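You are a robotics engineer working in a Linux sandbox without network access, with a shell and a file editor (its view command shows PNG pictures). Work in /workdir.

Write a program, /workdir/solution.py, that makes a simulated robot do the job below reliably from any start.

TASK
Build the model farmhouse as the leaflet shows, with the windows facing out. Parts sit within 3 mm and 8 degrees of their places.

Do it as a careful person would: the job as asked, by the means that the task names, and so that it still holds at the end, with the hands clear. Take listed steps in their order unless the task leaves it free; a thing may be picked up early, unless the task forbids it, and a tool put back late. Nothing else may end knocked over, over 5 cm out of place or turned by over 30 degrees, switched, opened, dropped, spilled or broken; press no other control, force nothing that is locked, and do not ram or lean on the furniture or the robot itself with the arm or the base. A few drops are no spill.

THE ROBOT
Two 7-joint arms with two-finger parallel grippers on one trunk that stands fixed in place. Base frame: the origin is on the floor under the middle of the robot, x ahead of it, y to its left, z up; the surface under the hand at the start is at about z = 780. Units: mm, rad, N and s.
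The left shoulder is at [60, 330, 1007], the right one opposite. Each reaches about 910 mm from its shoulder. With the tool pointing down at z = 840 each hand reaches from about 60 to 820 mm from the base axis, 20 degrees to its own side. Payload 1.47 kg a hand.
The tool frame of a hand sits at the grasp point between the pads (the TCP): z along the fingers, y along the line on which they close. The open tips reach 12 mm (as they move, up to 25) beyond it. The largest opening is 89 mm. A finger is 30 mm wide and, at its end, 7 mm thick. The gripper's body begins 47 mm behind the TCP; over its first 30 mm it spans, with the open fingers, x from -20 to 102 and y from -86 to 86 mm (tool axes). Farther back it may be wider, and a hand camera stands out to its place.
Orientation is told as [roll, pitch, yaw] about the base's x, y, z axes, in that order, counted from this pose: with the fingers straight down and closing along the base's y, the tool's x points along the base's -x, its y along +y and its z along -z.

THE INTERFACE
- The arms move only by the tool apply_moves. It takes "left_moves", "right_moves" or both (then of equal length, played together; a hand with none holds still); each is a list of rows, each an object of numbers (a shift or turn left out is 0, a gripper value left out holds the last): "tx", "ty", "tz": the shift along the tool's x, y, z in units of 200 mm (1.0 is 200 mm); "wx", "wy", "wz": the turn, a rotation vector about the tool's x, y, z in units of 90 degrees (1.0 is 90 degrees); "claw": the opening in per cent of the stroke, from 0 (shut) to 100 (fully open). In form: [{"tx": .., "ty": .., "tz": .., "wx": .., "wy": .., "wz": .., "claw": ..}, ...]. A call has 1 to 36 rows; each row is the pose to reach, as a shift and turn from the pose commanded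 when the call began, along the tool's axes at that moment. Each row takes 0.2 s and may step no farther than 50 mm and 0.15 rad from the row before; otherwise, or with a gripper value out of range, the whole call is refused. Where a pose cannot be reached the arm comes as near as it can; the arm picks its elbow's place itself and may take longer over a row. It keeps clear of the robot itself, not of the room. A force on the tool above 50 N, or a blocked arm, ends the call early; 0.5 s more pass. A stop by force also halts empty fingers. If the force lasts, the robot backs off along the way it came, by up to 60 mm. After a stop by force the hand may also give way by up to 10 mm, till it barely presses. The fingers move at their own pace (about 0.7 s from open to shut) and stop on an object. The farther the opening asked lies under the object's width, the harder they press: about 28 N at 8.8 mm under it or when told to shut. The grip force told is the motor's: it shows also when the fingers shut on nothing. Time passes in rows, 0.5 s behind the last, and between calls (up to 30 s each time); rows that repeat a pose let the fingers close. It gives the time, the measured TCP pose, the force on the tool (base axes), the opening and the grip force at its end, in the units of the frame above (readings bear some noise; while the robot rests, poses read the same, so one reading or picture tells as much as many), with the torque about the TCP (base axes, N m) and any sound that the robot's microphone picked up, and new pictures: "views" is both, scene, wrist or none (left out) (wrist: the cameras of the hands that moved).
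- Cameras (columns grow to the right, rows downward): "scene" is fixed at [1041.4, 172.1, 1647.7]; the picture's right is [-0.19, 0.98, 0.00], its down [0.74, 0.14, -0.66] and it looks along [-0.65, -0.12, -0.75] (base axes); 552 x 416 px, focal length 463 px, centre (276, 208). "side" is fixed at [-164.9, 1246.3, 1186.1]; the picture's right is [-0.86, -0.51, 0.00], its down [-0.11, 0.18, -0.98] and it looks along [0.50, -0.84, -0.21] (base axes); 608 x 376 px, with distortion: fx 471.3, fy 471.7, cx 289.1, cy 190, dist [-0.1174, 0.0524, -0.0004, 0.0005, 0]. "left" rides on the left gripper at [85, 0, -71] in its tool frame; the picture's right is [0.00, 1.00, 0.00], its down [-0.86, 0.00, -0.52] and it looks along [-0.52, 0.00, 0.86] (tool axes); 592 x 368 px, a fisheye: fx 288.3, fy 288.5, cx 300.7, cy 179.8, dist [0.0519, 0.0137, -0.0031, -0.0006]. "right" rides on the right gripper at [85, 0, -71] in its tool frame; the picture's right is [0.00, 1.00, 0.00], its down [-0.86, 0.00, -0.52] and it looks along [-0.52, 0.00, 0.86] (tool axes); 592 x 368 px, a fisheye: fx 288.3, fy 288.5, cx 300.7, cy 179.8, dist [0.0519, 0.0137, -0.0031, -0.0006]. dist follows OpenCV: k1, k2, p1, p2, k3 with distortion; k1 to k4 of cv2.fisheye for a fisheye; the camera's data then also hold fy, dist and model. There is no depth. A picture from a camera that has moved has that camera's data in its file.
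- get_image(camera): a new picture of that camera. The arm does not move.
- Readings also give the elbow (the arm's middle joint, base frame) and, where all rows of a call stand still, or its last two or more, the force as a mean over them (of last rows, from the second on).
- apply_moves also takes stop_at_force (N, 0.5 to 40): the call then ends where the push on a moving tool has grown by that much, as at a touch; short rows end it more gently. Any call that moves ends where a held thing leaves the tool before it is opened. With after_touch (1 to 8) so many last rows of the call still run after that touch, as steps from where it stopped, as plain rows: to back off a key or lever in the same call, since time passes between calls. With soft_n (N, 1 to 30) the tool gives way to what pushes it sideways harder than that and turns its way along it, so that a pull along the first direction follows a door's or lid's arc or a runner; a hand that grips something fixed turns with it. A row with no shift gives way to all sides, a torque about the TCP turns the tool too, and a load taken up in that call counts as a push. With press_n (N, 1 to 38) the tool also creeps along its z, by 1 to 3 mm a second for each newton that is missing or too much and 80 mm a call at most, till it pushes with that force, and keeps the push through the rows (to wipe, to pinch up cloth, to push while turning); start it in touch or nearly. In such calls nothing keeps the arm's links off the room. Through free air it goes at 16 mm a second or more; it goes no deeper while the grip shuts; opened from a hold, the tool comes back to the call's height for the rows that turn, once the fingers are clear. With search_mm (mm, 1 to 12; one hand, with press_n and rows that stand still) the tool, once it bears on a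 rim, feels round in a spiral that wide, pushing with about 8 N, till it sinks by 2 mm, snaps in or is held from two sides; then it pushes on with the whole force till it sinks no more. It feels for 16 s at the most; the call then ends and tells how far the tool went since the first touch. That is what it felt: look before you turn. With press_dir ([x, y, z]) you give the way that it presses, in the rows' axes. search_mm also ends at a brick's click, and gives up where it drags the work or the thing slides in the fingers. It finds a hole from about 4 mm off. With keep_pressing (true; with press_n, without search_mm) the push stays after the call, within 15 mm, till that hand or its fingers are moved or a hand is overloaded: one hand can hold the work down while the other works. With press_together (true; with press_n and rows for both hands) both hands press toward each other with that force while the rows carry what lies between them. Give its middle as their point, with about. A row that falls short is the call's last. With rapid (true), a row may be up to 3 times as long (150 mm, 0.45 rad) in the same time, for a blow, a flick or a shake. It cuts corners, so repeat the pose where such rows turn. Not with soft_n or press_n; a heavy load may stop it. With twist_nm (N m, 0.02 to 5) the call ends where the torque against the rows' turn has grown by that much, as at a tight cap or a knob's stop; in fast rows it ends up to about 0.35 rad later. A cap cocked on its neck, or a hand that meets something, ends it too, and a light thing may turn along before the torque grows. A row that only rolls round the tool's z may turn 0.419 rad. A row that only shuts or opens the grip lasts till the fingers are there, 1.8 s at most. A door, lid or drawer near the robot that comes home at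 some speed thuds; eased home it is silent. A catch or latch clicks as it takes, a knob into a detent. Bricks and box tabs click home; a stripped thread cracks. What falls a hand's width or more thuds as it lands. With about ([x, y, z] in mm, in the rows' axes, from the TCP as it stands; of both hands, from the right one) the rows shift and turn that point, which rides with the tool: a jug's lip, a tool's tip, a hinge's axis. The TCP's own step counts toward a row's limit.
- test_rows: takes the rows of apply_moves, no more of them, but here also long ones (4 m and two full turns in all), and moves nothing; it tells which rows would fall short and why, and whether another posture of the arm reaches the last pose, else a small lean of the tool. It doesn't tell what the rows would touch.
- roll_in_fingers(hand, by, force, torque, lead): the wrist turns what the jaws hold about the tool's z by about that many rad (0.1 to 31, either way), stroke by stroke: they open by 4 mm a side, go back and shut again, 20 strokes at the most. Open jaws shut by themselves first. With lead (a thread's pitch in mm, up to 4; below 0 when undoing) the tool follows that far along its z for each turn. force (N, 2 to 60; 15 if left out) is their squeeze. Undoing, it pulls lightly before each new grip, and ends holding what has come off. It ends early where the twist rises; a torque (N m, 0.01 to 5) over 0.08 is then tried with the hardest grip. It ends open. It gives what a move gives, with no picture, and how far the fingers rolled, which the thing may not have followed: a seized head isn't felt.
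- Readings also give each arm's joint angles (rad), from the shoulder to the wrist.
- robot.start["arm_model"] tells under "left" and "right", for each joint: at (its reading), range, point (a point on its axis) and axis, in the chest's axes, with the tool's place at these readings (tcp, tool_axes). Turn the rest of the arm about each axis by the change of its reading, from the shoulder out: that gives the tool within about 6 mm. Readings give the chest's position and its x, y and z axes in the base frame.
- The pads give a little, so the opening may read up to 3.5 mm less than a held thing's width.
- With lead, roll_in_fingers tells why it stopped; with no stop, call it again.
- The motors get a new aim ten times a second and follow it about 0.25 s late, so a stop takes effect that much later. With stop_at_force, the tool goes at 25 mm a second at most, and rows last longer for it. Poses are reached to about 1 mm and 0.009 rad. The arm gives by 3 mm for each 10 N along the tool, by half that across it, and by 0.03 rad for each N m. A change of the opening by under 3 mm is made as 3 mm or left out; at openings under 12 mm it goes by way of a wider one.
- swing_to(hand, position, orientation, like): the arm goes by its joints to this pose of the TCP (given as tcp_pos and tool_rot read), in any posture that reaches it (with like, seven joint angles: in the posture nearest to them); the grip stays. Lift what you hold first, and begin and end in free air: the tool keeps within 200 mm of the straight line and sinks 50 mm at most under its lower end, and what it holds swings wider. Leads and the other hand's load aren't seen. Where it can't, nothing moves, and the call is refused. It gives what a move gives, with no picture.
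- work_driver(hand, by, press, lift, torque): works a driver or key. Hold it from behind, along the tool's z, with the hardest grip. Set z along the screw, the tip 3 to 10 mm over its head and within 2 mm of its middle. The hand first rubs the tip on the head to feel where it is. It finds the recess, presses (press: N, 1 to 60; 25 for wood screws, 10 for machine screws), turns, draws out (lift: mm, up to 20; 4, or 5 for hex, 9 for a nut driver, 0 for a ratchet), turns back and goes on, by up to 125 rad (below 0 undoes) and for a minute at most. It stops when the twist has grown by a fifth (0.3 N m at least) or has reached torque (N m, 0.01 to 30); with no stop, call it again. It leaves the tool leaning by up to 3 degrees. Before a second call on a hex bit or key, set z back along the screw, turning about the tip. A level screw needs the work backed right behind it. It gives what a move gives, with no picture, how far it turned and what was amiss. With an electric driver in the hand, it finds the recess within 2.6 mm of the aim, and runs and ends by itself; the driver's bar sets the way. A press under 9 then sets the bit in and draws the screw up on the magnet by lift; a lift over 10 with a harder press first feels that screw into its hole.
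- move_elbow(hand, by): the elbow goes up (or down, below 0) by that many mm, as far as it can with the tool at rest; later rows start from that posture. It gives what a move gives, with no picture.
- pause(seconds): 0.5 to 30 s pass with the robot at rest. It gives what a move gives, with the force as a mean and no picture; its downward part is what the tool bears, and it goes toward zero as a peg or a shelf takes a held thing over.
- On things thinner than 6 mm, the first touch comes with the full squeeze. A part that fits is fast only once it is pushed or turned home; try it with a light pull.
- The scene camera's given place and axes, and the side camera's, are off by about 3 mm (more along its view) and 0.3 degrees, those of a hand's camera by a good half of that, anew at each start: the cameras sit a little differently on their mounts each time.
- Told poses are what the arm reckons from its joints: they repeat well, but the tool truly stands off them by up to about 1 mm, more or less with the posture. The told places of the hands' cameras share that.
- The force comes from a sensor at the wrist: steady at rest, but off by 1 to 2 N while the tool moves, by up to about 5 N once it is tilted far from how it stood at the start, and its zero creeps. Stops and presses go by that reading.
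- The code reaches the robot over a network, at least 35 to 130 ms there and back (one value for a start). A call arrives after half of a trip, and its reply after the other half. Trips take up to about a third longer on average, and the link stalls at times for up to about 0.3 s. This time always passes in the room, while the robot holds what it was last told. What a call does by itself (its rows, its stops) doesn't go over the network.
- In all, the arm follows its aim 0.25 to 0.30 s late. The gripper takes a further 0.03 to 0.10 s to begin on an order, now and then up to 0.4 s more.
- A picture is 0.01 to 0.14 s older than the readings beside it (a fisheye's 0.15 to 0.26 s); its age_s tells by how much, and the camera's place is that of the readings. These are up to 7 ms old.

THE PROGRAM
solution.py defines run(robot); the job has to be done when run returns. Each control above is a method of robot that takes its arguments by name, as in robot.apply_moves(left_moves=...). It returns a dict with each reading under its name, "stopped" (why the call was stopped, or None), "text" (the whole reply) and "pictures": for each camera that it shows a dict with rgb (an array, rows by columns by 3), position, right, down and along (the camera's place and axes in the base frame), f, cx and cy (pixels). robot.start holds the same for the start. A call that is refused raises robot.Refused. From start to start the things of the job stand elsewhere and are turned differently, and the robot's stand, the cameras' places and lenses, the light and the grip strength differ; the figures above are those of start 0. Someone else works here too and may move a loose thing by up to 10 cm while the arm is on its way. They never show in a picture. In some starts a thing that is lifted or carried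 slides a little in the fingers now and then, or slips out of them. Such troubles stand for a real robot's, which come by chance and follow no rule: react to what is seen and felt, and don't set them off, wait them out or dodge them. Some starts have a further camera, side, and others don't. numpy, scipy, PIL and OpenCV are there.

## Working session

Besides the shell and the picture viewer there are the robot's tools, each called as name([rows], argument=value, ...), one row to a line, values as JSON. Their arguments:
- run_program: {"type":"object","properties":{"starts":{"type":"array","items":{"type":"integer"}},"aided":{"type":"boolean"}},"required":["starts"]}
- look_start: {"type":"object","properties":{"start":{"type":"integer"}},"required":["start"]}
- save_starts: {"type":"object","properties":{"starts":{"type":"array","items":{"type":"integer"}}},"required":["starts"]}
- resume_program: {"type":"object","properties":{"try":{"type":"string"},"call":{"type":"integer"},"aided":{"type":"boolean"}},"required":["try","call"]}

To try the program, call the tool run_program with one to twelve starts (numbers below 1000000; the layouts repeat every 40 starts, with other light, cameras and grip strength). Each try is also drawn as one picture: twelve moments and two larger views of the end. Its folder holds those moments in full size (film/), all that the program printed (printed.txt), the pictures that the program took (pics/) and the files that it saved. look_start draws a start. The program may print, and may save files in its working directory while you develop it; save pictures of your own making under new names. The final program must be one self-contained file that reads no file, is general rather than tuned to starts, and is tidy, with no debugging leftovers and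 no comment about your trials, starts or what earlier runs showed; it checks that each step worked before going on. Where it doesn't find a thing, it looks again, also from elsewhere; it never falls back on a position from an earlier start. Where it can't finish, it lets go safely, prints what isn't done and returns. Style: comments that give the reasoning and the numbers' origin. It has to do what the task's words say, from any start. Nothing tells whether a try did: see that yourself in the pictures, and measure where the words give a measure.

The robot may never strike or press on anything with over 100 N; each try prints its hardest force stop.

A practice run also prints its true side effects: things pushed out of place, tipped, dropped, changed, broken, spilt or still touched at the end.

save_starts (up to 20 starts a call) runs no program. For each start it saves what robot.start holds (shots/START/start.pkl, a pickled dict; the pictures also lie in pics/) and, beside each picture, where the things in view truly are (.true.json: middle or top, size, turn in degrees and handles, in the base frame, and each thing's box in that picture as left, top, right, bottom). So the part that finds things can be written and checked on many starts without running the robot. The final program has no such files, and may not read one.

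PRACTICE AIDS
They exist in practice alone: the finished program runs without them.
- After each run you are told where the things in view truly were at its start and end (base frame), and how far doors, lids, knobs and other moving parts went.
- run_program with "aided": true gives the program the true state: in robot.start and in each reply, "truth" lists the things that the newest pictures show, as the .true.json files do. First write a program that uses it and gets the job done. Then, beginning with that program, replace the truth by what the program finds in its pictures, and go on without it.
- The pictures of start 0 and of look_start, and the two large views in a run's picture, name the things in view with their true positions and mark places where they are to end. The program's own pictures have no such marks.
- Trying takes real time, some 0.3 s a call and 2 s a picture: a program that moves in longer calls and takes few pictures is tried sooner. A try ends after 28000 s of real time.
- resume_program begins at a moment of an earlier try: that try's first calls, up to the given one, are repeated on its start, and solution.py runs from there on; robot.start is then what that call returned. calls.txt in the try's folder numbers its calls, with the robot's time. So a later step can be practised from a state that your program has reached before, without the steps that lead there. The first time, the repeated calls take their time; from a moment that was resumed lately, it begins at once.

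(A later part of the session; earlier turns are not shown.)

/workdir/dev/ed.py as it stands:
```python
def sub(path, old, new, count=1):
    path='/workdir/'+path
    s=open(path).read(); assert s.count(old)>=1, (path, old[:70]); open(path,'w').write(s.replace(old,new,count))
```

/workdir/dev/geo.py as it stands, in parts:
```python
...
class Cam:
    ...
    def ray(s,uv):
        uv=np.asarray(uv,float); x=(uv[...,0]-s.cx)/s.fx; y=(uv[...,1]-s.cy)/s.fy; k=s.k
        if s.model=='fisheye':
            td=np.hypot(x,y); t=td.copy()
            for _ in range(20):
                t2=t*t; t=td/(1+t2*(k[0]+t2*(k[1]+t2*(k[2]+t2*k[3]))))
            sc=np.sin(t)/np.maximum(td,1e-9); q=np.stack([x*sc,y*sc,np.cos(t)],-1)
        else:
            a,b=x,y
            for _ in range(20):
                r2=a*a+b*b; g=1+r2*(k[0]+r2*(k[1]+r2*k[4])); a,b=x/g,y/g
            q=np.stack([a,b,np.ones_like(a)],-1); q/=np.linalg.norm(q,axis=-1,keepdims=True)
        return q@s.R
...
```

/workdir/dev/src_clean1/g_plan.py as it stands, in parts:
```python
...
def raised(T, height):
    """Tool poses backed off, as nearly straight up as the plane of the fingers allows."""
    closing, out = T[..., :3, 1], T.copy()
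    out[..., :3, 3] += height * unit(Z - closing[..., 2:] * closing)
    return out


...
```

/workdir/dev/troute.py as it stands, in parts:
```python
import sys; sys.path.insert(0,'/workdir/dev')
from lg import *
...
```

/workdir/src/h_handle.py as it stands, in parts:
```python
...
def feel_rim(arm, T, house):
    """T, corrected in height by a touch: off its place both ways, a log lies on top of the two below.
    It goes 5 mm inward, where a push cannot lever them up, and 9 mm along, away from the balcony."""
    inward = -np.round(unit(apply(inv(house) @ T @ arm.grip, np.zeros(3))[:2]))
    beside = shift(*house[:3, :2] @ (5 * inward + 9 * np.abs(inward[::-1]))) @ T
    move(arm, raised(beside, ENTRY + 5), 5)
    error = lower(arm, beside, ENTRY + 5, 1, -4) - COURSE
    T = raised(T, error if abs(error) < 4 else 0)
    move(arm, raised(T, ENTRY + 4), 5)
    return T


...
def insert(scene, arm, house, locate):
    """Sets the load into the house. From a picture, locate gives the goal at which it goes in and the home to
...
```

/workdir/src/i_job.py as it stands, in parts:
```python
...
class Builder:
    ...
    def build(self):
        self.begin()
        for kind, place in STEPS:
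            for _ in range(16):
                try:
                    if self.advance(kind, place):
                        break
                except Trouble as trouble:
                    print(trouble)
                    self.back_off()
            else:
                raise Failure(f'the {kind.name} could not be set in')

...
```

```bash
cd /workdir && cat > /tmp/e4.py <<'EOF'
import sys; sys.path.insert(0,'/workdir/dev')
from ed import sub
sub('src/h_handle.py',"""    T = raised(T, error if abs(error) < 4 else 0)
""","""    # A slide in the fingers can make the touch some mm early. One that is half a course late has missed the rim.
    T = raised(T, error if -4 < error < 7 else 0)
""")
sub('src/i_job.py',"for _ in range(16):","for _ in range(20):")
EOF
python /tmp/e4.py && bash build.sh diag
```

```text
2262 solution.py
```

run_program(starts=[35,38,2032,2039,2003,2011,2019,2026])

```text
start 35: the program ran to its end; ended at 1379 s after 676 calls; force stops 0; side effects: none; picture: runs/041_start35/film.png
truly, at the start (base frame, mm): farmhouse base middle [542.0, -47.0, 817.0], turned -90.0 degrees; model balcony middle [430.0, -302.0, 800.0], turned -60.0 degrees; model water trough middle [511.0, -229.0, 798.0], turned -94.0 degrees; long beam middle [452.0, 388.0, 798.0], turned 0.0 degrees; long beam middle [452.0, 347.0, 798.0], turned 0.0 degrees; short beam middle [394.0, 63.0, 798.0], turned 72.0 degrees; short beam middle [453.0, 183.0, 798.0], turned 0.0 degrees; window beam middle [571.0, 415.0, 798.0], turned 101.0 degrees; window beam middle [573.0, 257.0, 798.0], turned 91.0 degrees; short beam middle [453.0, 142.0, 798.0], turned 0.0 degrees; short beam middle [487.0, 87.0, 798.0], turned -175.0 degrees; long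 beam middle [452.0, 306.0, 798.0], turned 0.0 degrees; long beam middle [453.0, 265.0, 798.0], turned 0.0 degrees; short beam middle [479.0, 235.0, 798.0], turned -176.0 degrees; short beam middle [631.0, 206.0, 798.0], turned -123.0 degrees; model gable middle [406.0, -423.0, 809.0], turned -90.0 degrees
truly, at the end (base frame, mm): farmhouse base middle [542.0, -47.0, 817.0], turned -90.0 degrees; model balcony middle [498.0, -47.0, 848.0], turned -90.0 degrees; model water trough middle [504.0, -128.0, 805.0], turned -90.0 degrees; long beam middle [520.0, -47.0, 881.0], turned -90.0 degrees; long beam middle [521.0, -47.0, 846.0], turned -90.0 degrees; short beam middle [557.0, 0.0, 890.0], turned 0.0 degrees; short beam middle [556.0, -1.0, 873.0], turned 0.0 degrees; window beam middle [593.0, -47.0, 864.0], turned 90.0 degrees; window beam middle [520.0, -47.0, 864.0], turned -90.0 degrees; short beam middle [557.0, -1.0, 855.0], turned 0.0 degrees; short beam middle [557.0, -93.0, 855.0], turned -180.0 degrees; long beam middle [593.0, -47.0, 846.0], turned -90.0 degrees; long beam middle [592.0, -47.0, 881.0], turned -90.0 degrees; short beam middle [556.0, -92.0, 890.0], turned 180.0 degrees; short beam middle [556.0, -93.0, 873.0], turned 180.0 degrees; model gable middle [593.0, -47.0, 911.0], turned -90.0 degrees
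[248] the window beam catches on the way into its place
[575] the right arm was stopped (stopped in row 4 (right hand): the held thing left the tool; the commanded pose is now the measured one)
RING 21 views | roof -1.3 0.2 -0.5 =1.4 ang 0.8 | turret -1.7 0.1 0.6 =1.8 ang 5.2 | chimney -0.4 0.5 -0.0 =0.7 ang 1.5 | spire -2.0 0.6 0.5 =2.2 ang 0.8

start 38: the program ran to its end; ended at 1295 s after 634 calls; force stops 0; side effects: none; picture: runs/041_start38/film.png
truly, at the start (base frame, mm): farmhouse base middle [551.0, 0.0, 817.0], turned -90.0 degrees; model balcony middle [411.0, -61.0, 800.0], turned 6.0 degrees; model water trough middle [502.0, -496.0, 789.0], turned -89.0 degrees; long beam middle [462.0, 435.0, 798.0], turned 0.0 degrees; long beam middle [462.0, 394.0, 798.0], turned 0.0 degrees; short beam middle [462.0, 271.0, 798.0], turned 0.0 degrees; short beam middle [651.0, 397.0, 798.0], turned -92.0 degrees; window beam middle [567.0, 433.0, 798.0], turned 74.0 degrees; window beam middle [571.0, 220.0, 798.0], turned -90.0 degrees; short beam middle [453.0, 144.0, 798.0], turned -169.0 degrees; short beam middle [390.0, 58.0, 798.0], turned 84.0 degrees; long beam middle [462.0, 353.0, 798.0], turned 0.0 degrees; long beam middle [462.0, 312.0, 798.0], turned 0.0 degrees; short beam middle [620.0, 385.0, 798.0], turned -90.0 degrees; short beam middle [664.0, 248.0, 796.0], turned -154.0 degrees; model gable middle [497.0, -323.0, 809.0], turned -90.0 degrees
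truly, at the end (base frame, mm): farmhouse base middle [551.0, 0.0, 817.0], turned -90.0 degrees; model balcony middle [507.0, 0.0, 848.0], turned -92.0 degrees; model water trough middle [513.0, -80.0, 805.0], turned -90.0 degrees; long beam middle [529.0, 0.0, 846.0], turned -90.0 degrees; long beam middle [601.0, 0.0, 846.0], turned -90.0 degrees; short beam middle [565.0, 46.0, 855.0], turned 0.0 degrees; short beam middle [565.0, -46.0, 890.0], turned 180.0 degrees; window beam middle [602.0, 0.0, 864.0], turned 90.0 degrees; window beam middle [528.0, 1.0, 864.0], turned -90.0 degrees; short beam middle [565.0, -46.0, 855.0], turned 180.0 degrees; short beam middle [565.0, -45.0, 873.0], turned 180.0 degrees; long beam middle [529.0, 1.0, 881.0], turned -90.0 degrees; long beam middle [601.0, 0.0, 881.0], turned -90.0 degrees; short beam middle [565.0, 46.0, 890.0], turned 180.0 degrees; short beam middle [565.0, 47.0, 873.0], turned 180.0 degrees; model gable middle [529.0, 0.0, 911.0], turned -90.0 degrees
[208] the left arm was stopped on its way (stopped in row 7 (left hand): the held thing left the tool; the commanded pose is now the measured one)
[310] the left arm was stopped (stopped in row 4 (left hand): the held thing left the tool; the commanded pose is now the measured one)
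[503] the right arm was stopped (stopped in row 4 (right hand): the held thing left the tool; the commanded pose is now the measured one)
RING 21 views | roof 0.3 1.0 -0.3 =1.1 ang 0.1 | turret 0.0 0.8 0.9 =1.2 ang 0.3 | chimney 0.4 1.4 -0.1 =1.5 ang 1.6 | spire 0.4 -0.1 0.9 =1.0 ang 1.1

start 2032: the program ran to its end; ended at 1166 s after 588 calls; force stops 0; side effects: none; picture: runs/041_start2032/film.png
truly, at the start (base frame, mm): farmhouse base middle [401.0, -50.0, 817.0], turned -90.0 degrees; model balcony middle [438.0, -263.0, 800.0], turned 27.0 degrees; model water trough middle [255.0, -75.0, 798.0], turned 31.0 degrees; long beam middle [312.0, 385.0, 798.0], turned 0.0 degrees; long beam middle [312.0, 344.0, 798.0], turned 0.0 degrees; short beam middle [312.0, 221.0, 798.0], turned 0.0 degrees; short beam middle [312.0, 180.0, 798.0], turned 0.0 degrees; window beam middle [421.0, 335.0, 798.0], turned -90.0 degrees; window beam middle [421.0, 170.0, 798.0], turned -90.0 degrees; short beam middle [312.0, 139.0, 798.0], turned 0.0 degrees; short beam middle [285.0, -204.0, 798.0], turned 176.0 degrees; long beam middle [312.0, 303.0, 798.0], turned 0.0 degrees; long beam middle [312.0, 262.0, 798.0], turned 0.0 degrees; short beam middle [484.0, 302.0, 798.0], turned -134.0 degrees; short beam middle [477.0, 185.0, 798.0], turned -80.0 degrees; model gable middle [265.0, -425.0, 809.0], turned -90.0 degrees
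truly, at the end (base frame, mm): farmhouse base middle [401.0, -50.0, 817.0], turned -90.0 degrees; model balcony middle [357.0, -49.0, 848.0], turned -90.0 degrees; model water trough middle [362.0, -130.0, 805.0], turned 90.0 degrees; long beam middle [379.0, -50.0, 881.0], turned -90.0 degrees; long beam middle [451.0, -49.0, 881.0], turned -90.0 degrees; short beam middle [415.0, -4.0, 890.0], turned 0.0 degrees; short beam middle [415.0, -4.0, 855.0], turned 0.0 degrees; window beam middle [452.0, -50.0, 864.0], turned 90.0 degrees; window beam middle [379.0, -50.0, 864.0], turned -90.0 degrees; short beam middle [415.0, -96.0, 855.0], turned 0.0 degrees; short beam middle [415.0, -96.0, 873.0], turned 180.0 degrees; long beam middle [451.0, -49.0, 846.0], turned -90.0 degrees; long beam middle [379.0, -49.0, 846.0], turned -90.0 degrees; short beam middle [415.0, -4.0, 873.0], turned 180.0 degrees; short beam middle [415.0, -96.0, 890.0], turned -180.0 degrees; model gable middle [451.0, -49.0, 911.0], turned -90.0 degrees
RING 21 views | roof -0.1 0.8 -0.6 =1.0 ang 0.7 | turret 0.3 1.6 0.5 =1.7 ang 1.8 | chimney -0.1 1.5 -0.2 =1.5 ang 1.1 | spire -0.1 1.1 0.4 =1.2 ang 0.6

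start 2039: the program ran to its end; ended at 1306 s after 625 calls; force stops 0; side effects: none; picture: runs/041_start2039/film.png
truly, at the start (base frame, mm): farmhouse base middle [480.0, -143.0, 817.0], turned 172.0 degrees; model balcony middle [395.0, -374.0, 800.0], turned 1.0 degrees; model water trough middle [571.0, -269.0, 798.0], turned 121.0 degrees; long beam middle [412.0, 285.0, 798.0], turned 0.0 degrees; long beam middle [412.0, 244.0, 798.0], turned 0.0 degrees; short beam middle [412.0, 121.0, 798.0], turned 0.0 degrees; short beam middle [412.0, 80.0, 798.0], turned 0.0 degrees; window beam middle [521.0, 235.0, 798.0], turned -90.0 degrees; window beam middle [620.0, 223.0, 790.0], turned 95.0 degrees; short beam middle [514.0, 32.0, 798.0], turned -18.0 degrees; short beam middle [425.0, -22.0, 798.0], turned -176.0 degrees; long beam middle [412.0, 203.0, 798.0], turned 0.0 degrees; long beam middle [412.0, 162.0, 798.0], turned 0.0 degrees; short beam middle [555.0, 280.0, 798.0], turned 97.0 degrees; short beam middle [579.0, 105.0, 798.0], turned 22.0 degrees; model gable middle [365.0, -525.0, 809.0], turned -90.0 degrees
truly, at the end (base frame, mm): farmhouse base middle [480.0, -143.0, 817.0], turned 172.0 degrees; model balcony middle [487.0, -99.0, 848.0], turned 171.0 degrees; model water trough middle [407.0, -94.0, 805.0], turned 172.0 degrees; long beam middle [474.0, -192.0, 881.0], turned -9.0 degrees; long beam middle [484.0, -121.0, 881.0], turned -9.0 degrees; short beam middle [524.0, -164.0, 873.0], turned -99.0 degrees; short beam middle [433.0, -150.0, 873.0], turned 82.0 degrees; window beam middle [484.0, -120.0, 864.0], turned 171.0 degrees; window beam middle [473.0, -193.0, 864.0], turned -9.0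 degrees; short beam middle [524.0, -164.0, 855.0], turned -99.0 degrees; short beam middle [433.0, -150.0, 855.0], turned -99.0 degrees; long beam middle [473.0, -193.0, 846.0], turned -8.0 degrees; long beam middle [483.0, -122.0, 846.0], turned -8.0 degrees; short beam middle [433.0, -150.0, 890.0], turned 81.0 degrees; short beam middle [524.0, -164.0, 890.0], turned 81.0 degrees; model gable middle [473.0, -192.0, 911.0], turned -9.0 degrees
[177] the long beam is no longer where it was
RING 23 views | roof -0.7 -0.4 -0.1 =0.8 ang 1.1 | turret -1.8 -0.4 0.9 =2.1 ang 1.7 | chimney 0.2 -0.7 0.1 =0.8 ang 0.4 | spire -1.2 -0.1 1.1 =1.7 ang 1.8

start 2003: the program ran to its end; ended at 1520 s after 750 calls; force stops 0; side effects: none; picture: runs/041_start2003/film.png
truly, at the start (base frame, mm): farmhouse base middle [701.0, -100.0, 817.0], turned -90.0 degrees; model balcony middle [568.0, -219.0, 800.0], turned -156.0 degrees; model water trough middle [788.0, -331.0, 798.0], turned -178.0 degrees; long beam middle [612.0, 335.0, 798.0], turned 0.0 degrees; long beam middle [612.0, 294.0, 798.0], turned 0.0 degrees; short beam middle [612.0, 171.0, 798.0], turned 0.0 degrees; short beam middle [588.0, -54.0, 798.0], turned -109.0 degrees; window beam middle [721.0, 285.0, 798.0], turned -90.0 degrees; window beam middle [721.0, 120.0, 798.0], turned -90.0 degrees; short beam middle [616.0, 58.0, 798.0], turned 47.0 degrees; short beam middle [540.0, -5.0, 798.0], turned -89.0 degrees; long beam middle [612.0, 253.0, 798.0], turned 0.0 degrees; long beam middle [612.0, 212.0, 798.0], turned 0.0 degrees; short beam middle [783.0, 336.0, 798.0], turned -80.0 degrees; short beam middle [770.0, 120.0, 798.0], turned -90.0 degrees; model gable middle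 [565.0, -475.0, 809.0], turned -90.0 degrees
truly, at the end (base frame, mm): farmhouse base middle [701.0, -100.0, 817.0], turned -90.0 degrees; model balcony middle [657.0, -100.0, 848.0], turned -91.0 degrees; model water trough middle [663.0, -180.0, 805.0], turned -90.0 degrees; long beam middle [751.0, -99.0, 881.0], turned -90.0 degrees; long beam middle [679.0, -100.0, 846.0], turned 90.0 degrees; short beam middle [715.0, -53.0, 873.0], turned 0.0 degrees; short beam middle [716.0, -145.0, 873.0], turned 180.0 degrees; window beam middle [752.0, -99.0, 864.0], turned 90.0 degrees; window beam middle [678.0, -99.0, 864.0], turned -90.0 degrees; short beam middle [715.0, -53.0, 855.0], turned 0.0 degrees; short beam middle [716.0, -145.0, 855.0], turned -180.0 degrees; long beam middle [751.0, -99.0, 846.0], turned 90.0 degrees; long beam middle [679.0, -99.0, 881.0], turned -90.0 degrees; short beam middle [716.0, -53.0, 890.0], turned -180.0 degrees; short beam middle [716.0, -145.0, 890.0], turned 0.0 degrees; model gable middle [679.0, -99.0, 911.0], turned -90.0 degrees
[377] the long beam is no longer where it was
[549] the right arm has no way to where it is needed
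[554] the right arm has no way to where it is needed
[560] the right arm has no way to where it is needed
RING 18 views | roof -1.1 0.2 -0.8 =1.3 ang 0.2 | turret -0.9 -0.2 0.5 =1.0 ang 0.5 | chimney -0.3 0.1 -0.3 =0.4 ang 1.0 | spire -0.2 -0.6 0.4 =0.8 ang 2.6

start 2011: the program ran to its end; ended at 1232 s after 595 calls; force stops 0; side effects: none; picture: runs/041_start2011/film.png
truly, at the start (base frame, mm): farmhouse base middle [401.0, -50.0, 817.0], turned -90.0 degrees; model balcony middle [278.0, -109.0, 800.0], turned 72.0 degrees; model water trough middle [332.0, -214.0, 798.0], turned -126.0 degrees; long beam middle [312.0, 385.0, 798.0], turned 0.0 degrees; long beam middle [312.0, 344.0, 798.0], turned 0.0 degrees; short beam middle [312.0, 221.0, 798.0], turned 0.0 degrees; short beam middle [241.0, 17.0, 798.0], turned 96.0 degrees; window beam middle [485.0, 351.0, 798.0], turned 6.0 degrees; window beam middle [421.0, 170.0, 798.0], turned -90.0 degrees; short beam middle [312.0, 139.0, 798.0], turned 0.0 degrees; short beam middle [312.0, 98.0, 798.0], turned 0.0 degrees; long beam middle [312.0, 303.0, 798.0], turned 0.0 degrees; long beam middle [312.0, 262.0, 798.0], turned 0.0 degrees; short beam middle [493.0, 429.0, 787.0], turned -169.0 degrees; short beam middle [470.0, 143.0, 798.0], turned 101.0 degrees; model gable middle [252.0, -342.0, 809.0], turned 93.0 degrees
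truly, at the end (base frame, mm): farmhouse base middle [401.0, -50.0, 817.0], turned -90.0 degrees; model balcony middle [357.0, -50.0, 848.0], turned -88.0 degrees; model water trough middle [363.0, -130.0, 805.0], turned -90.0 degrees; long beam middle [451.0, -50.0, 881.0], turned -90.0 degrees; long beam middle [379.0, -49.0, 881.0], turned -90.0 degrees; short beam middle [415.0, -4.0, 873.0], turned 0.0 degrees; short beam middle [416.0, -96.0, 890.0], turned 0.0 degrees; window beam middle [452.0, -50.0, 864.0], turned 90.0 degrees; window beam middle [379.0, -50.0, 864.0], turned -90.0 degrees; short beam middle [415.0, -4.0, 855.0], turned 0.0 degrees; short beam middle [415.0, -96.0, 855.0], turned 0.0 degrees; long beam middle [452.0, -50.0, 846.0], turned -90.0 degrees; long beam middle [379.0, -50.0, 846.0], turned -90.0 degrees; short beam middle [416.0, -4.0, 890.0], turned 180.0 degrees; short beam middle [415.0, -96.0, 873.0], turned 0.0 degrees; model gable middle [380.0, -50.0, 911.0], turned 90.0 degrees
[50] the balcony is no longer where it was
RING 21 views | roof -0.1 0.5 -0.4 =0.6 ang 0.2 | turret -0.1 0.3 0.8 =0.9 ang 2.2 | chimney 0.3 1.1 0.1 =1.2 ang 0.8 | spire -0.3 0.8 0.6 =1.0 ang 0.4

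start 2019: the program ran to its end; ended at 1142 s after 566 calls; force stops 0; side effects: none; picture: runs/041_start2019/film.png
truly, at the start (base frame, mm): farmhouse base middle [545.0, -80.0, 817.0], turned -91.0 degrees; model balcony middle [407.0, -144.0, 800.0], turned -120.0 degrees; model water trough middle [530.0, -282.0, 798.0], turned -173.0 degrees; long beam middle [460.0, 356.0, 798.0], turned -1.0 degrees; long beam middle [459.0, 315.0, 798.0], turned -1.0 degrees; short beam middle [458.0, 192.0, 798.0], turned -1.0 degrees; short beam middle [458.0, 151.0, 798.0], turned -1.0 degrees; window beam middle [560.0, 324.0, 798.0], turned 76.0 degrees; window beam middle [567.0, 140.0, 798.0], turned -91.0 degrees; short beam middle [648.0, 237.0, 798.0], turned 19.0 degrees; short beam middle [457.0, 69.0, 798.0], turned -1.0 degrees; long beam middle [459.0, 274.0, 798.0], turned -1.0 degrees; long beam middle [458.0, 233.0, 798.0], turned -1.0 degrees; short beam middle [656.0, 345.0, 798.0], turned -17.0 degrees; short beam middle [616.0, 140.0, 798.0], turned -91.0 degrees; model gable middle [405.0, -454.0, 809.0], turned -91.0 degrees
truly, at the end (base frame, mm): farmhouse base middle [545.0, -80.0, 817.0], turned -90.0 degrees; model balcony middle [501.0, -79.0, 848.0], turned -91.0 degrees; model water trough middle [507.0, -160.0, 805.0], turned -90.0 degrees; long beam middle [523.0, -79.0, 846.0], turned -90.0 degrees; long beam middle [523.0, -79.0, 881.0], turned -90.0 degrees; short beam middle [560.0, -126.0, 873.0], turned 0.0 degrees; short beam middle [560.0, -34.0, 855.0], turned 0.0 degrees; window beam middle [596.0, -80.0, 864.0], turned 90.0 degrees; window beam middle [523.0, -80.0, 864.0], turned -90.0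 degrees; short beam middle [559.0, -126.0, 890.0], turned 0.0 degrees; short beam middle [559.0, -126.0, 855.0], turned 0.0 degrees; long beam middle [595.0, -80.0, 881.0], turned 90.0 degrees; long beam middle [595.0, -80.0, 846.0], turned 90.0 degrees; short beam middle [559.0, -34.0, 890.0], turned 0.0 degrees; short beam middle [560.0, -34.0, 873.0], turned 180.0 degrees; model gable middle [595.0, -80.0, 911.0], turned -90.0 degrees
RING 21 views | roof 0.1 -0.1 -0.6 =0.7 ang 0.6 | turret 0.7 -0.3 0.5 =0.9 ang 6.4 | chimney -0.5 0.8 -0.4 =1.0 ang 1.3 | spire 0.1 -0.5 0.2 =0.5 ang 0.5

start 2026: the program ran to its end; ended at 1149 s after 583 calls; force stops 0; side effects: none; picture: runs/041_start2026/film.png
truly, at the start (base frame, mm): farmhouse base middle [401.0, -100.0, 817.0], turned -90.0 degrees; model balcony middle [274.0, -242.0, 800.0], turned -60.0 degrees; model water trough middle [371.0, -238.0, 798.0], turned -80.0 degrees; long beam middle [312.0, 371.0, 795.0], turned -161.0 degrees; long beam middle [312.0, 294.0, 798.0], turned 0.0 degrees; short beam middle [419.0, 97.0, 798.0], turned -86.0 degrees; short beam middle [312.0, 130.0, 798.0], turned 0.0 degrees; window beam middle [421.0, 285.0, 798.0], turned -90.0 degrees; window beam middle [515.0, 277.0, 798.0], turned -12.0 degrees; short beam middle [268.0, 60.0, 798.0], turned 45.0 degrees; short beam middle [275.0, -138.0, 798.0], turned 70.0 degrees; long beam middle [312.0, 253.0, 798.0], turned 0.0 degrees; long beam middle [312.0, 212.0, 798.0], turned 0.0 degrees; short beam middle [504.0, 189.0, 798.0], turned 92.0 degrees; short beam middle [470.0, 120.0, 798.0], turned -90.0 degrees; model gable middle [288.0, -504.0, 809.0], turned 114.0 degrees
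truly, at the end (base frame, mm): farmhouse base middle [401.0, -100.0, 817.0], turned -90.0 degrees; model balcony middle [357.0, -100.0, 848.0], turned -89.0 degrees; model water trough middle [363.0, -181.0, 805.0], turned -90.0 degrees; long beam middle [451.0, -101.0, 881.0], turned 90.0 degrees; long beam middle [379.0, -101.0, 881.0], turned -90.0 degrees; short beam middle [415.0, -146.0, 890.0], turned 180.0 degrees; short beam middle [415.0, -54.0, 855.0], turned 0.0 degrees; window beam middle [379.0, -100.0, 864.0], turned -90.0 degrees; window beam middle [452.0, -100.0, 864.0], turned 90.0 degrees; short beam middle [416.0, -146.0, 855.0], turned 0.0 degrees; short beam middle [416.0, -54.0, 890.0], turned 0.0 degrees; long beam middle [451.0, -100.0, 846.0], turned -90.0 degrees; long beam middle [379.0, -100.0, 846.0], turned 90.0 degrees; short beam middle [415.0, -146.0, 873.0], turned 0.0 degrees; short beam middle [416.0, -54.0, 873.0], turned 180.0 degrees; model gable middle [379.0, -99.0, 911.0], turned -91.0 degrees
RING 21 views | roof -0.2 0.9 -0.4 =1.0 ang 0.9 | turret -0.9 0.5 0.8 =1.3 ang 0.8 | chimney -0.0 0.6 -0.2 =0.6 ang 0.4 | spire -0.8 -0.1 0.6 =1.0 ang 1.0
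```

```bash
cd /workdir && cp dev/solution_clean1.py solution.py; for s in 35 2039 2032; do echo "== $s"; awk '/PLACED gable/{n++} n>=2' runs/041_start$s/diag.txt | grep -E "OFFSET|pull|straight|PLACED|RING|peck" | cut -c1-170; done; show(){ echo "=== $1 $2-$3"; awk -F'|' -v a=$2 -v b=$3 '{split($2,x,"]"); if (x[1]>=a && x[1]<=b) print}' runs/041_start$1/diag.txt | grep -vE "^\[[ 0-9|]*\]   (track|confirm house|pull)" | cut -c1-220; }; show 2003 535 580; for s in 38 2003 2011 2019 2026; do grep -E "OFFSET|RING" runs/041_start$s/diag.txt | cut -c1-170; done
```

```text
== 35
[ 929|460] PLACED gable seen off by -0.1 0.8 -1.0 / -0.4 0.3 0.1 house 555.9 -47.4 789.5 -90.0
[ 948|468]   pull 0.0 0.0 0.0 / 0.0 0.0 0.0
[ 951|469]   pull 0.0 0.0 0.0 / 0.0 0.0 0.0
[ 956|471]   peck 1.2 tool-xy 0.3 -0.1 yaw 0.3 row 16
[ 956|471]   straight 0 0.3 0.1 -0.5 / 0.0 0.4 0.3 -> 0.3 0.1 -0.5 / 0.0 0.4 0.3 F 0.0 0.0 0.4
[ 965|476] PLACED roof seen off by -0.6 0.7 -1.9 / -0.5 -0.3 0.1 house 556.2 -46.9 791.7 -89.9
[1001|489] OFFSET roof -0.9 0.6 -0.8 / 0.0 -0.2 0.1
[1015|497]   pull -0.6 -0.9 0.0 / 0.0 0.0 -0.1
[1018|498]   pull -0.6 -0.9 0.0 / -0.0 0.0 -0.1
[1023|500]   peck 8.5 tool-xy 0.3 0.6 yaw 0.1 row 9 
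[1025|501]   peck 7.5 tool-xy -0.5 -1.1 yaw -0.4 row 10
[1028|502]   peck 7.2 tool-xy -0.7 0.4 yaw 0.1 row 9 
[1030|503]   peck 7.3 tool-xy 0.5 -0.3 yaw -0.0 row 11
[1033|504]   peck 8.4 tool-xy 0.6 0.7 yaw -0.0 row 9 
[1035|505]   peck 7.2 tool-xy -0.7 0.1 yaw -0.0 row 10
[1038|506]   peck 7.9 tool-xy 0.2 -1.1 yaw -0.0 row 10
[1040|507]   peck 8.0 tool-xy -0.4 1.0 yaw -0.0 row 8 
[1042|508]   peck 8.4 tool-xy 0.9 0.5 yaw -0.0 row 9 
[1044|509]   pull -0.6 -0.9 0.0 / -0.0 0.0 -0.1
[1048|511]   peck 8.2 tool-xy -0.1 0.2 yaw 0.0 row 8 
[1050|512]   peck 7.4 tool-xy -0.6 -0.1 yaw 0.0 row 8 
[1054|513]   peck -1.0 tool-xy -0.7 -0.1 yaw 0.0 row 16
[1057|517]   straight 4 0.5 0.2 -0.5 / -0.2 0.2 0.2 -> 0.4 0.1 -0.1 / 0.4 0.1 0.2 F -0.6 -0.1 0.6
[1064|522] PLACED turret seen off by -1.0 0.4 0.5 / -0.2 0.8 -0.4 house 555.5 -46.7 790.0 -90.1
[1099|534] OFFSET roof -1.6 -0.2 -0.6 / 0.1 -0.2 -0.6
[1114|542]   pull 0.6 -1.0 0.0 / 0.0 -0.0 0.6
[1117|543]   pull 0.6 -1.0 0.0 / 0.0 -0.0 0.6
[1121|545]   peck 8.7 tool-xy -0.2 0.5 yaw -0.4 row 8 
[1123|546]   peck 9.0 tool-xy 0.1 -0.7 yaw 0.1 row 8 
[1127|547]   peck 0.1 tool-xy -1.5 -0.4 yaw 0.1 row 16
[1128|548]   straight 1 -1.1 -0.5 -0.5 / 0.2 0.3 -0.5 -> -0.3 0.3 -0.4 / -0.2 -0.0 0.0 F -0.3 0.2 0.1
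[1137|553] PLACED chimney seen off by -0.4 0.2 -0.1 / 0.0 -0.5 0.7 house 557.7 -47.1 789.7 -90.7
[1175|568] OFFSET turret -2.6 0.3 -0.2 / 0.1 -0.0 -0.1
[1246|599] OFFSET turret -2.5 0.3 -0.3 / 0.0 0.0 -0.1
[1266|609]   pull -0.4 -1.0 0.0 / 0.0 -0.0 0.1
[1269|610]   pull -0.4 -1.0 0.0 / 0.0 -0.0 0.1
[1275|612]   peck 0.3 tool-xy 0.2 0.9 yaw -0.1 row 16
[1280|618]   straight 6 1.3 1.2 -0.5 / -0.0 0.1 -0.1 -> 0.6 0.4 -0.3 / -0.0 0.1 -0.1 F -0.2 0.2 0.1
[1287|623] PLACED spire seen off by -0.3 0.5 0.9 / 0.3 0.2 -0.4 house 557.3 -46.3 790.0 -90.1
[1379|676] RING 21 views | roof -1.3 0.2 -0.5 =1.4 ang 0.8 | turret -1.7 0.1 0.6 =1.8 ang 5.2 | chimney -0.4 0.5 -0.0 =0.7 ang 1.5 | spire -2.0 0.6 0.5 =2.2 ang 0.8
== 2039
[ 914|438] PLACED gable seen off by 0.7 -0.7 0.0 / -1.2 0.2 -0.3 house 478.2 -157.6 788.3 171.4
[ 930|446]   pull 0.0 0.0 0.0 / 0.0 0.0 0.0
[ 933|447]   pull 0.0 0.0 0.0 / 0.0 0.0 0.0
[ 939|449]   peck 0.6 tool-xy -0.2 -0.3 yaw 0.5 row 17
[ 940|450]   straight 1 0.3 0.1 -0.5 / -0.1 0.2 0.5 -> 0.2 0.2 0.3 / -0.3 -0.3 -0.0 F -0.4 -0.7 -1.1
[ 945|455] PLACED roof seen off by 0.1 0.2 0.1 / 0.1 0.2 -0.9 house 478.0 -157.9 788.7 171.8
[ 976|466] OFFSET roof -0.0 0.1 -0.2 / -0.1 -0.1 -0.5
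[ 996|476]   pull -0.4 0.2 0.0 / -0.0 0.0 0.5
[ 999|477]   pull -0.4 0.2 0.0 / -0.0 -0.0 0.5
[1004|479]   peck 7.9 tool-xy -0.6 0.2 yaw 0.2 row 9 
[1006|480]   peck 7.9 tool-xy -0.5 0.3 yaw 0.2 row 9 
[1008|481]   peck 7.7 tool-xy -0.4 0.2 yaw -0.3 row 9 
[1011|482]   peck 8.5 tool-xy 0.7 -0.3 yaw -0.3 row 9 
[1013|483]   peck 8.3 tool-xy 0.6 0.0 yaw 0.2 row 9 
[1016|484]   peck 8.1 tool-xy -1.0 0.3 yaw 0.2 row 8 
[1018|485]   peck 7.6 tool-xy 0.1 -0.5 yaw -0.3 row 9 
[1020|486]   peck 8.2 tool-xy -0.1 0.6 yaw 0.2 row 9 
[1023|487]   peck 8.6 tool-xy 0.8 0.0 yaw 0.2 row 8 
[1024|488]   pull -0.4 0.2 0.0 / -0.0 -0.0 0.5
[1028|490]   peck 8.8 tool-xy 0.2 -0.2 yaw -0.0 row 7 
[1032|491]   peck 0.3 tool-xy -1.0 -0.3 yaw -0.0 row 16
[1033|492]   straight 1 -0.7 -0.4 -0.5 / 0.1 -0.0 -0.5 -> 0.3 0.0 -0.3 / 0.0 0.1 -0.0 F -0.5 -1.1 -0.3
[1043|497] PLACED turret seen off by -0.8 0.2 0.5 / -0.2 0.5 0.7 house 478.5 -157.4 789.1 170.2
[1105|523] OFFSET roof -0.7 -0.6 -0.4 / -0.1 -0.1 -1.1
[1132|534]   pull -0.3 -1.0 0.0 / -0.0 -0.0 1.1
[1135|535]   pull -0.3 -1.0 0.0 / -0.0 -0.0 1.1
[1139|537]   peck 8.2 tool-xy -0.1 -0.0 yaw -0.1 row 9 
[1143|538]   peck -0.7 tool-xy -0.7 0.2 yaw -0.1 row 18
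[1144|539]   straight 1 0.5 0.3 -0.5 / 0.1 -0.0 -1.2 -> -0.0 -0.4 -0.7 / 0.1 -0.1 0.0 F 0.0 -0.3 -0.2
[1153|544] PLACED chimney seen off by 0.4 0.9 0.3 / 1.0 0.3 1.0 house 478.9 -157.5 788.6 170.4
[1182|554] OFFSET turret -1.8 -0.4 0.5 / -0.4 -0.2 -0.1
[1204|564]   pull -1.0 0.0 0.0 / 0.0 -0.0 0.1
[1208|565]   pull -1.0 0.1 0.0 / -0.0 0.0 0.1
[1213|567]   peck 0.1 tool-xy 0.5 -0.1 yaw 0.1 row 17
[1214|568]   straight 1 1.5 -0.3 -0.5 / -0.1 0.1 -0.1 -> 0.1 -0.1 -0.1 / 0.4 -0.2 -0.1 F 0.1 -0.4 0.3
[1224|573] PLACED spire seen off by -0.3 0.3 1.0 / 0.4 1.7 -0.2 house 477.4 -157.5 789.1 170.4
[1306|625] RING 23 views | roof -0.7 -0.4 -0.1 =0.8 ang 1.1 | turret -1.8 -0.4 0.9 =2.1 ang 1.7 | chimney 0.2 -0.7 0.1 =0.8 ang 0.4 | spire -1.2 -0.1 1.1 =1.7 ang 1.8
== 2032
[ 798|407] PLACED gable seen off by 0.4 0.9 -0.7 / 0.0 0.1 0.3 house 414.8 -50.6 789.4 -90.4
[ 822|418]   pull 0.0 0.0 0.0 / 0.0 0.0 0.0
[ 825|419]   pull 0.0 0.0 0.0 / 0.0 0.0 0.0
[ 830|421]   peck -0.3 tool-xy -0.1 0.1 yaw 0.0 row 16
[ 830|421]   straight 0 -0.1 -0.1 -0.5 / 0.1 -0.3 0.0 -> -0.1 -0.1 -0.5 / 0.1 -0.3 0.0 F 0.9 -0.3 1.3
[ 839|426] PLACED roof seen off by -0.6 0.4 -1.3 / -0.6 -0.2 0.3 house 414.9 -48.2 792.2 -90.7
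[ 870|439] OFFSET roof -0.0 -0.1 -0.6 / 0.2 0.1 0.0
[ 897|450]   pull 0.2 0.0 0.0 / -0.0 0.0 -0.0
[ 900|451]   pull 0.2 0.0 0.0 / 0.0 -0.0 -0.0
[ 905|453]   peck 7.7 tool-xy 0.0 -0.5 yaw -0.1 row 9 
[ 907|454]   peck 8.0 tool-xy 0.5 0.4 yaw 0.3 row 9 
[ 909|455]   peck 8.2 tool-xy 0.8 0.4 yaw -0.1 row 8 
[ 912|456]   peck 7.5 tool-xy -0.4 0.2 yaw -0.1 row 9 
[ 914|457]   peck 8.4 tool-xy -0.2 -0.6 yaw 0.4 row 9 
[ 918|458]   peck -0.3 tool-xy 0.7 0.1 yaw -0.1 row 17
[ 918|459]   straight 1 -0.6 -0.6 -0.5 / 0.2 -0.0 -0.1 -> 0.4 0.2 -0.6 / 0.2 -0.0 -0.1 F -0.7 0.2 0.0
[ 924|464] PLACED turret seen off by -0.0 0.6 0.8 / 0.5 -0.2 0.2 house 415.1 -50.7 789.3 -90.1
[ 963|480] OFFSET roof 0.6 -1.0 -0.8 / 0.1 0.2 -0.1
[ 985|490]   pull 1.0 0.7 0.0 / 0.0 0.0 0.1
[ 988|491]   pull 1.0 0.7 0.0 / 0.0 0.0 0.1
[ 992|493]   peck 7.6 tool-xy -0.4 0.7 yaw 0.4 row 8 
[ 994|494]   peck 8.5 tool-xy 0.2 0.9 yaw -0.1 row 8 
[ 996|495]   peck 9.1 tool-xy 0.9 0.3 yaw -0.1 row 9 
[1000|496]   peck -0.6 tool-xy -0.9 -0.2 yaw -0.1 row 17
[1002|498]   straight 2 -1.9 -0.5 -0.5 / -0.1 -0.1 -0.2 -> 0.3 -0.1 0.4 / -0.1 -0.2 -0.2 F -0.6 0.6 0.3
[1012|503] PLACED chimney seen off by 0.3 0.1 -0.0 / -0.2 0.2 -0.9 house 415.3 -50.1 790.1 -89.4
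[1053|520] OFFSET turret 0.6 0.8 -0.5 / -0.1 0.0 -0.0
[1080|531]   pull -0.8 0.6 0.0 / 0.0 -0.0 0.0
[1083|532]   pull -0.8 0.6 0.0 / 0.0 -0.0 0.0
[1089|534]   peck 1.0 tool-xy -0.2 0.1 yaw -0.4 row 17
[1090|535]   straight 1 1.0 -0.6 -0.5 / 0.3 0.3 -0.4 -> 0.1 0.2 -0.5 / -0.1 -0.1 0.1 F -0.4 0.4 -0.1
[1095|540] PLACED spire seen off by -0.8 1.4 -0.6 / 0.8 0.1 0.0 house 414.7 -49.7 790.0 -89.7
[1166|588] RING 21 views | roof -0.1 0.8 -0.6 =1.0 ang 0.7 | turret 0.3 1.6 0.5 =1.7 ang 1.8 | chimney -0.1 1.5 -0.2 =1.5 ang 1.1 | spire -0.1 1.1 0.4 =1.2 ang 0.6
=== 2003 535-580
[1085|536]   seat gable 0.62 max 1.2 z -1.0..0.6 slant 44
[1085|536] PLACED gable seen off by -0.6 -0.5 -0.2 / -0.2 0.7 0.2 house 715.0 -97.9 789.2 -90.2
[1085|536] EASE roof 797 -461 816 up 0.06 -0.00 1.00
[1094|538] GRASP right roof at 797 -461 816 cost 5.9 gap 24 tilt 16/15 lean 10 tip -0 -7 37 -> 626 111 792 real 1420
[1099|540]   confirm roof 0.59 -0.6 0.5 -0.2 / 0.5 -0.2 -0.1
[1104|542]   lower 0.1 off -0.1 0.2 -0.0 / 0.3 -0.2 0.3 F -0.3 -1.4 0.6 -
[1107|545]   test_rows: right hand would fall short: row 17, 18, 19, 20 (row 17: joint 1 at its end (1 is at the shoulder); short by 7.0 mm and 0.0 rad; another posture of the arm reaches the last pose)
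[1107|546]   test_rows: right hand would fall short: row 17, 18, 19, 20, 21, 22 (row 17: joint 1 at its end (1 is at the shoulder); short by 23.0 mm and 0.07 rad; another posture of the arm reaches the last pose)
[1107|547]   test_rows: right hand would fall short: row 32, 33, 34, 35, 36 (row 32: joint 1 at its end (1 is at the shoulder); short by 28.0 mm and 0.0 rad; another posture of the arm reaches the last pose)
[1107|548]   test_rows: right hand would fall short: row 28, 29, 30, 31, 32, 33, 34, 35, 36 (row 28: joint 1 at its end (1 is at the shoulder); short by 9.0 mm and 0.017 rad; another posture of the arm reaches the last p
[1107|549]   test_rows: right hand would fall short: row 33, 34, 35, 36 (row 33: joint 1 at its end (1 is at the shoulder); short by 8.0 mm and 0.0 rad; another posture of the arm reaches the last pose)
[1107|549] !! the right arm has no way to where it is needed
[1107|550]   test_rows: right hand would fall short: row 31, 32 (row 31: joint 1 at its end (1 is at the shoulder); short by 18.0 mm and 0.0 rad; another posture of the arm reaches the last pose)
[1107|551]   test_rows: right hand would fall short: row 32, 33, 34 (row 32: joint 1 at its end (1 is at the shoulder); short by 22.0 mm and 0.0 rad; another posture of the arm reaches the last pose)
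[1107|552]   test_rows: right hand would fall short: row 34, 35, 36 (row 34: joint 1 at its end (1 is at the shoulder); short by 11.0 mm and 0.0 rad; another posture of the arm reaches the last pose)
[1107|553]   test_rows: right hand would fall short: row 33, 34, 35, 36 (row 33: joint 1 at its end (1 is at the shoulder); short by 25.0 mm and 0.0 rad; another posture of the arm reaches the last pose)
[1107|554]   test_rows: right hand would fall short: row 34, 35, 36 (row 34: joint 1 at its end (1 is at the shoulder); short by 7.0 mm and 0.0 rad; another posture of the arm reaches the last pose)
[1107|554] !! the right arm has no way to where it is needed
[1107|555]   test_rows: right hand would fall short: row 31, 32, 33, 34, 35, 36 (row 31: joint 1, 7 at its end (1 is at the shoulder); short by 10.0 mm and 0.07 rad; another posture of the arm reaches the last pose)
[1107|556]   test_rows: right hand would fall short: row 34, 35, 36 (row 34: joint 1, 7 at its end (1 is at the shoulder); short by 27.0 mm and 0.0 rad; another posture of the arm reaches the last pose)
[1107|557]   test_rows: right hand would fall short: row 31, 32, 33, 34, 35, 36 (row 31: joint 1, 7 at its end (1 is at the shoulder); short by 16.0 mm and 0.0 rad; another posture of the arm reaches the last pose)
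[1107|558]   test_rows: right hand would fall short: row 28, 29, 30, 31, 32, 33, 34, 35, 36 (row 28: joint 1, 7 at its end (1 is at the shoulder); short by 13.0 mm and 0.087 rad; another posture of the arm reaches the la
[1107|559]   test_rows: right hand would fall short: row 33, 34, 35, 36 (row 33: joint 1, 7 at its end (1 is at the shoulder); short by 12.0 mm and 0.0 rad; another posture of the arm reaches the last pose)
[1107|560]   test_rows: right hand would fall short: row 33, 34, 35, 36 (row 33: joint 1, 7 at its end (1 is at the shoulder); short by 30.0 mm and 0.0 rad; another posture of the arm reaches the last pose)
[1107|560] !! the right arm has no way to where it is needed
[1115|562]   load 0.34 0.1 -0.2 5.6 / 1.1 -0.2 -0.5 gap 16.3
[1120|564]   lower -3.3 off 0.1 -0.4 0.0 / -0.0 -0.0 0.1 F -0.6 -1.4 -0.8 -
[1125|568]   confirm roof 0.67 -2.0 0.7 4.0 / -0.1 -0.5 -1.2
[ 954|460] OFFSET roof -0.1 0.7 -0.5 / -0.4 -0.3 -0.1
[1020|495] OFFSET roof -0.0 -1.5 -0.6 / 0.1 -0.3 -0.1
[1102|528] OFFSET roof 0.1 -1.4 -0.6 / 0.1 -0.2 -0.0
[1182|566] OFFSET turret -0.2 1.1 -0.3 / 0.0 -0.2 -0.1
[1295|634] RING 21 views | roof 0.3 1.0 -0.3 =1.1 ang 0.1 | turret 0.0 0.8 0.9 =1.2 ang 0.3 | chimney 0.4 1.4 -0.1 =1.5 ang 1.6 | spire 0.4 -0.1 0.9 =1.0 ang 1.1
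[1237|610] OFFSET roof -1.0 0.6 -0.6 / 0.1 -0.0 0.4
[1307|641] OFFSET roof -1.1 -1.1 -0.6 / 0.1 0.0 0.1
[1398|682] OFFSET turret -0.0 -0.2 0.0 / -0.2 0.1 -0.1
[1520|750] RING 18 views | roof -1.1 0.2 -0.8 =1.3 ang 0.2 | turret -0.9 -0.2 0.5 =1.0 ang 0.5 | chimney -0.3 0.1 -0.3 =0.4 ang 1.0 | spire -0.2 -0.6 0.4 =0.8 ang 2.6
[ 961|457] OFFSET roof -0.3 1.1 -0.7 / 0.1 -0.1 -0.1
[1036|493] OFFSET roof -0.0 -0.8 -0.7 / 0.2 -0.1 0.1
[1122|528] OFFSET turret 0.1 -0.2 -0.4 / -0.1 -0.2 -0.1
[1232|595] RING 21 views | roof -0.1 0.5 -0.4 =0.6 ang 0.2 | turret -0.1 0.3 0.8 =0.9 ang 2.2 | chimney 0.3 1.1 0.1 =1.2 ang 0.8 | spire -0.3 0.8 0.6 =1.0 ang 0.4
[ 887|432] OFFSET roof -0.1 0.8 -0.7 / -0.0 -0.0 0.2
[ 957|464] OFFSET roof 0.4 0.5 -0.8 / 0.2 0.0 0.8
[1026|495] OFFSET turret 0.5 -0.4 0.3 / -0.3 0.2 0.1
[1142|566] RING 21 views | roof 0.1 -0.1 -0.6 =0.7 ang 0.6 | turret 0.7 -0.3 0.5 =0.9 ang 6.4 | chimney -0.5 0.8 -0.4 =1.0 ang 1.3 | spire 0.1 -0.5 0.2 =0.5 ang 0.5
[ 850|431] OFFSET roof 0.2 0.0 -1.3 / -0.0 -0.1 0.0
[ 921|467] OFFSET roof -0.7 0.1 -0.9 / -0.1 -0.2 -1.0
[1009|504] OFFSET turret -0.9 1.1 -0.4 / 0.1 0.1 0.2
[1149|583] RING 21 views | roof -0.2 0.9 -0.4 =1.0 ang 0.9 | turret -0.9 0.5 0.8 =1.3 ang 0.8 | chimney -0.0 0.6 -0.2 =0.6 ang 0.4 | spire -0.8 -0.1 0.6 =1.0 ang 1.0
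```

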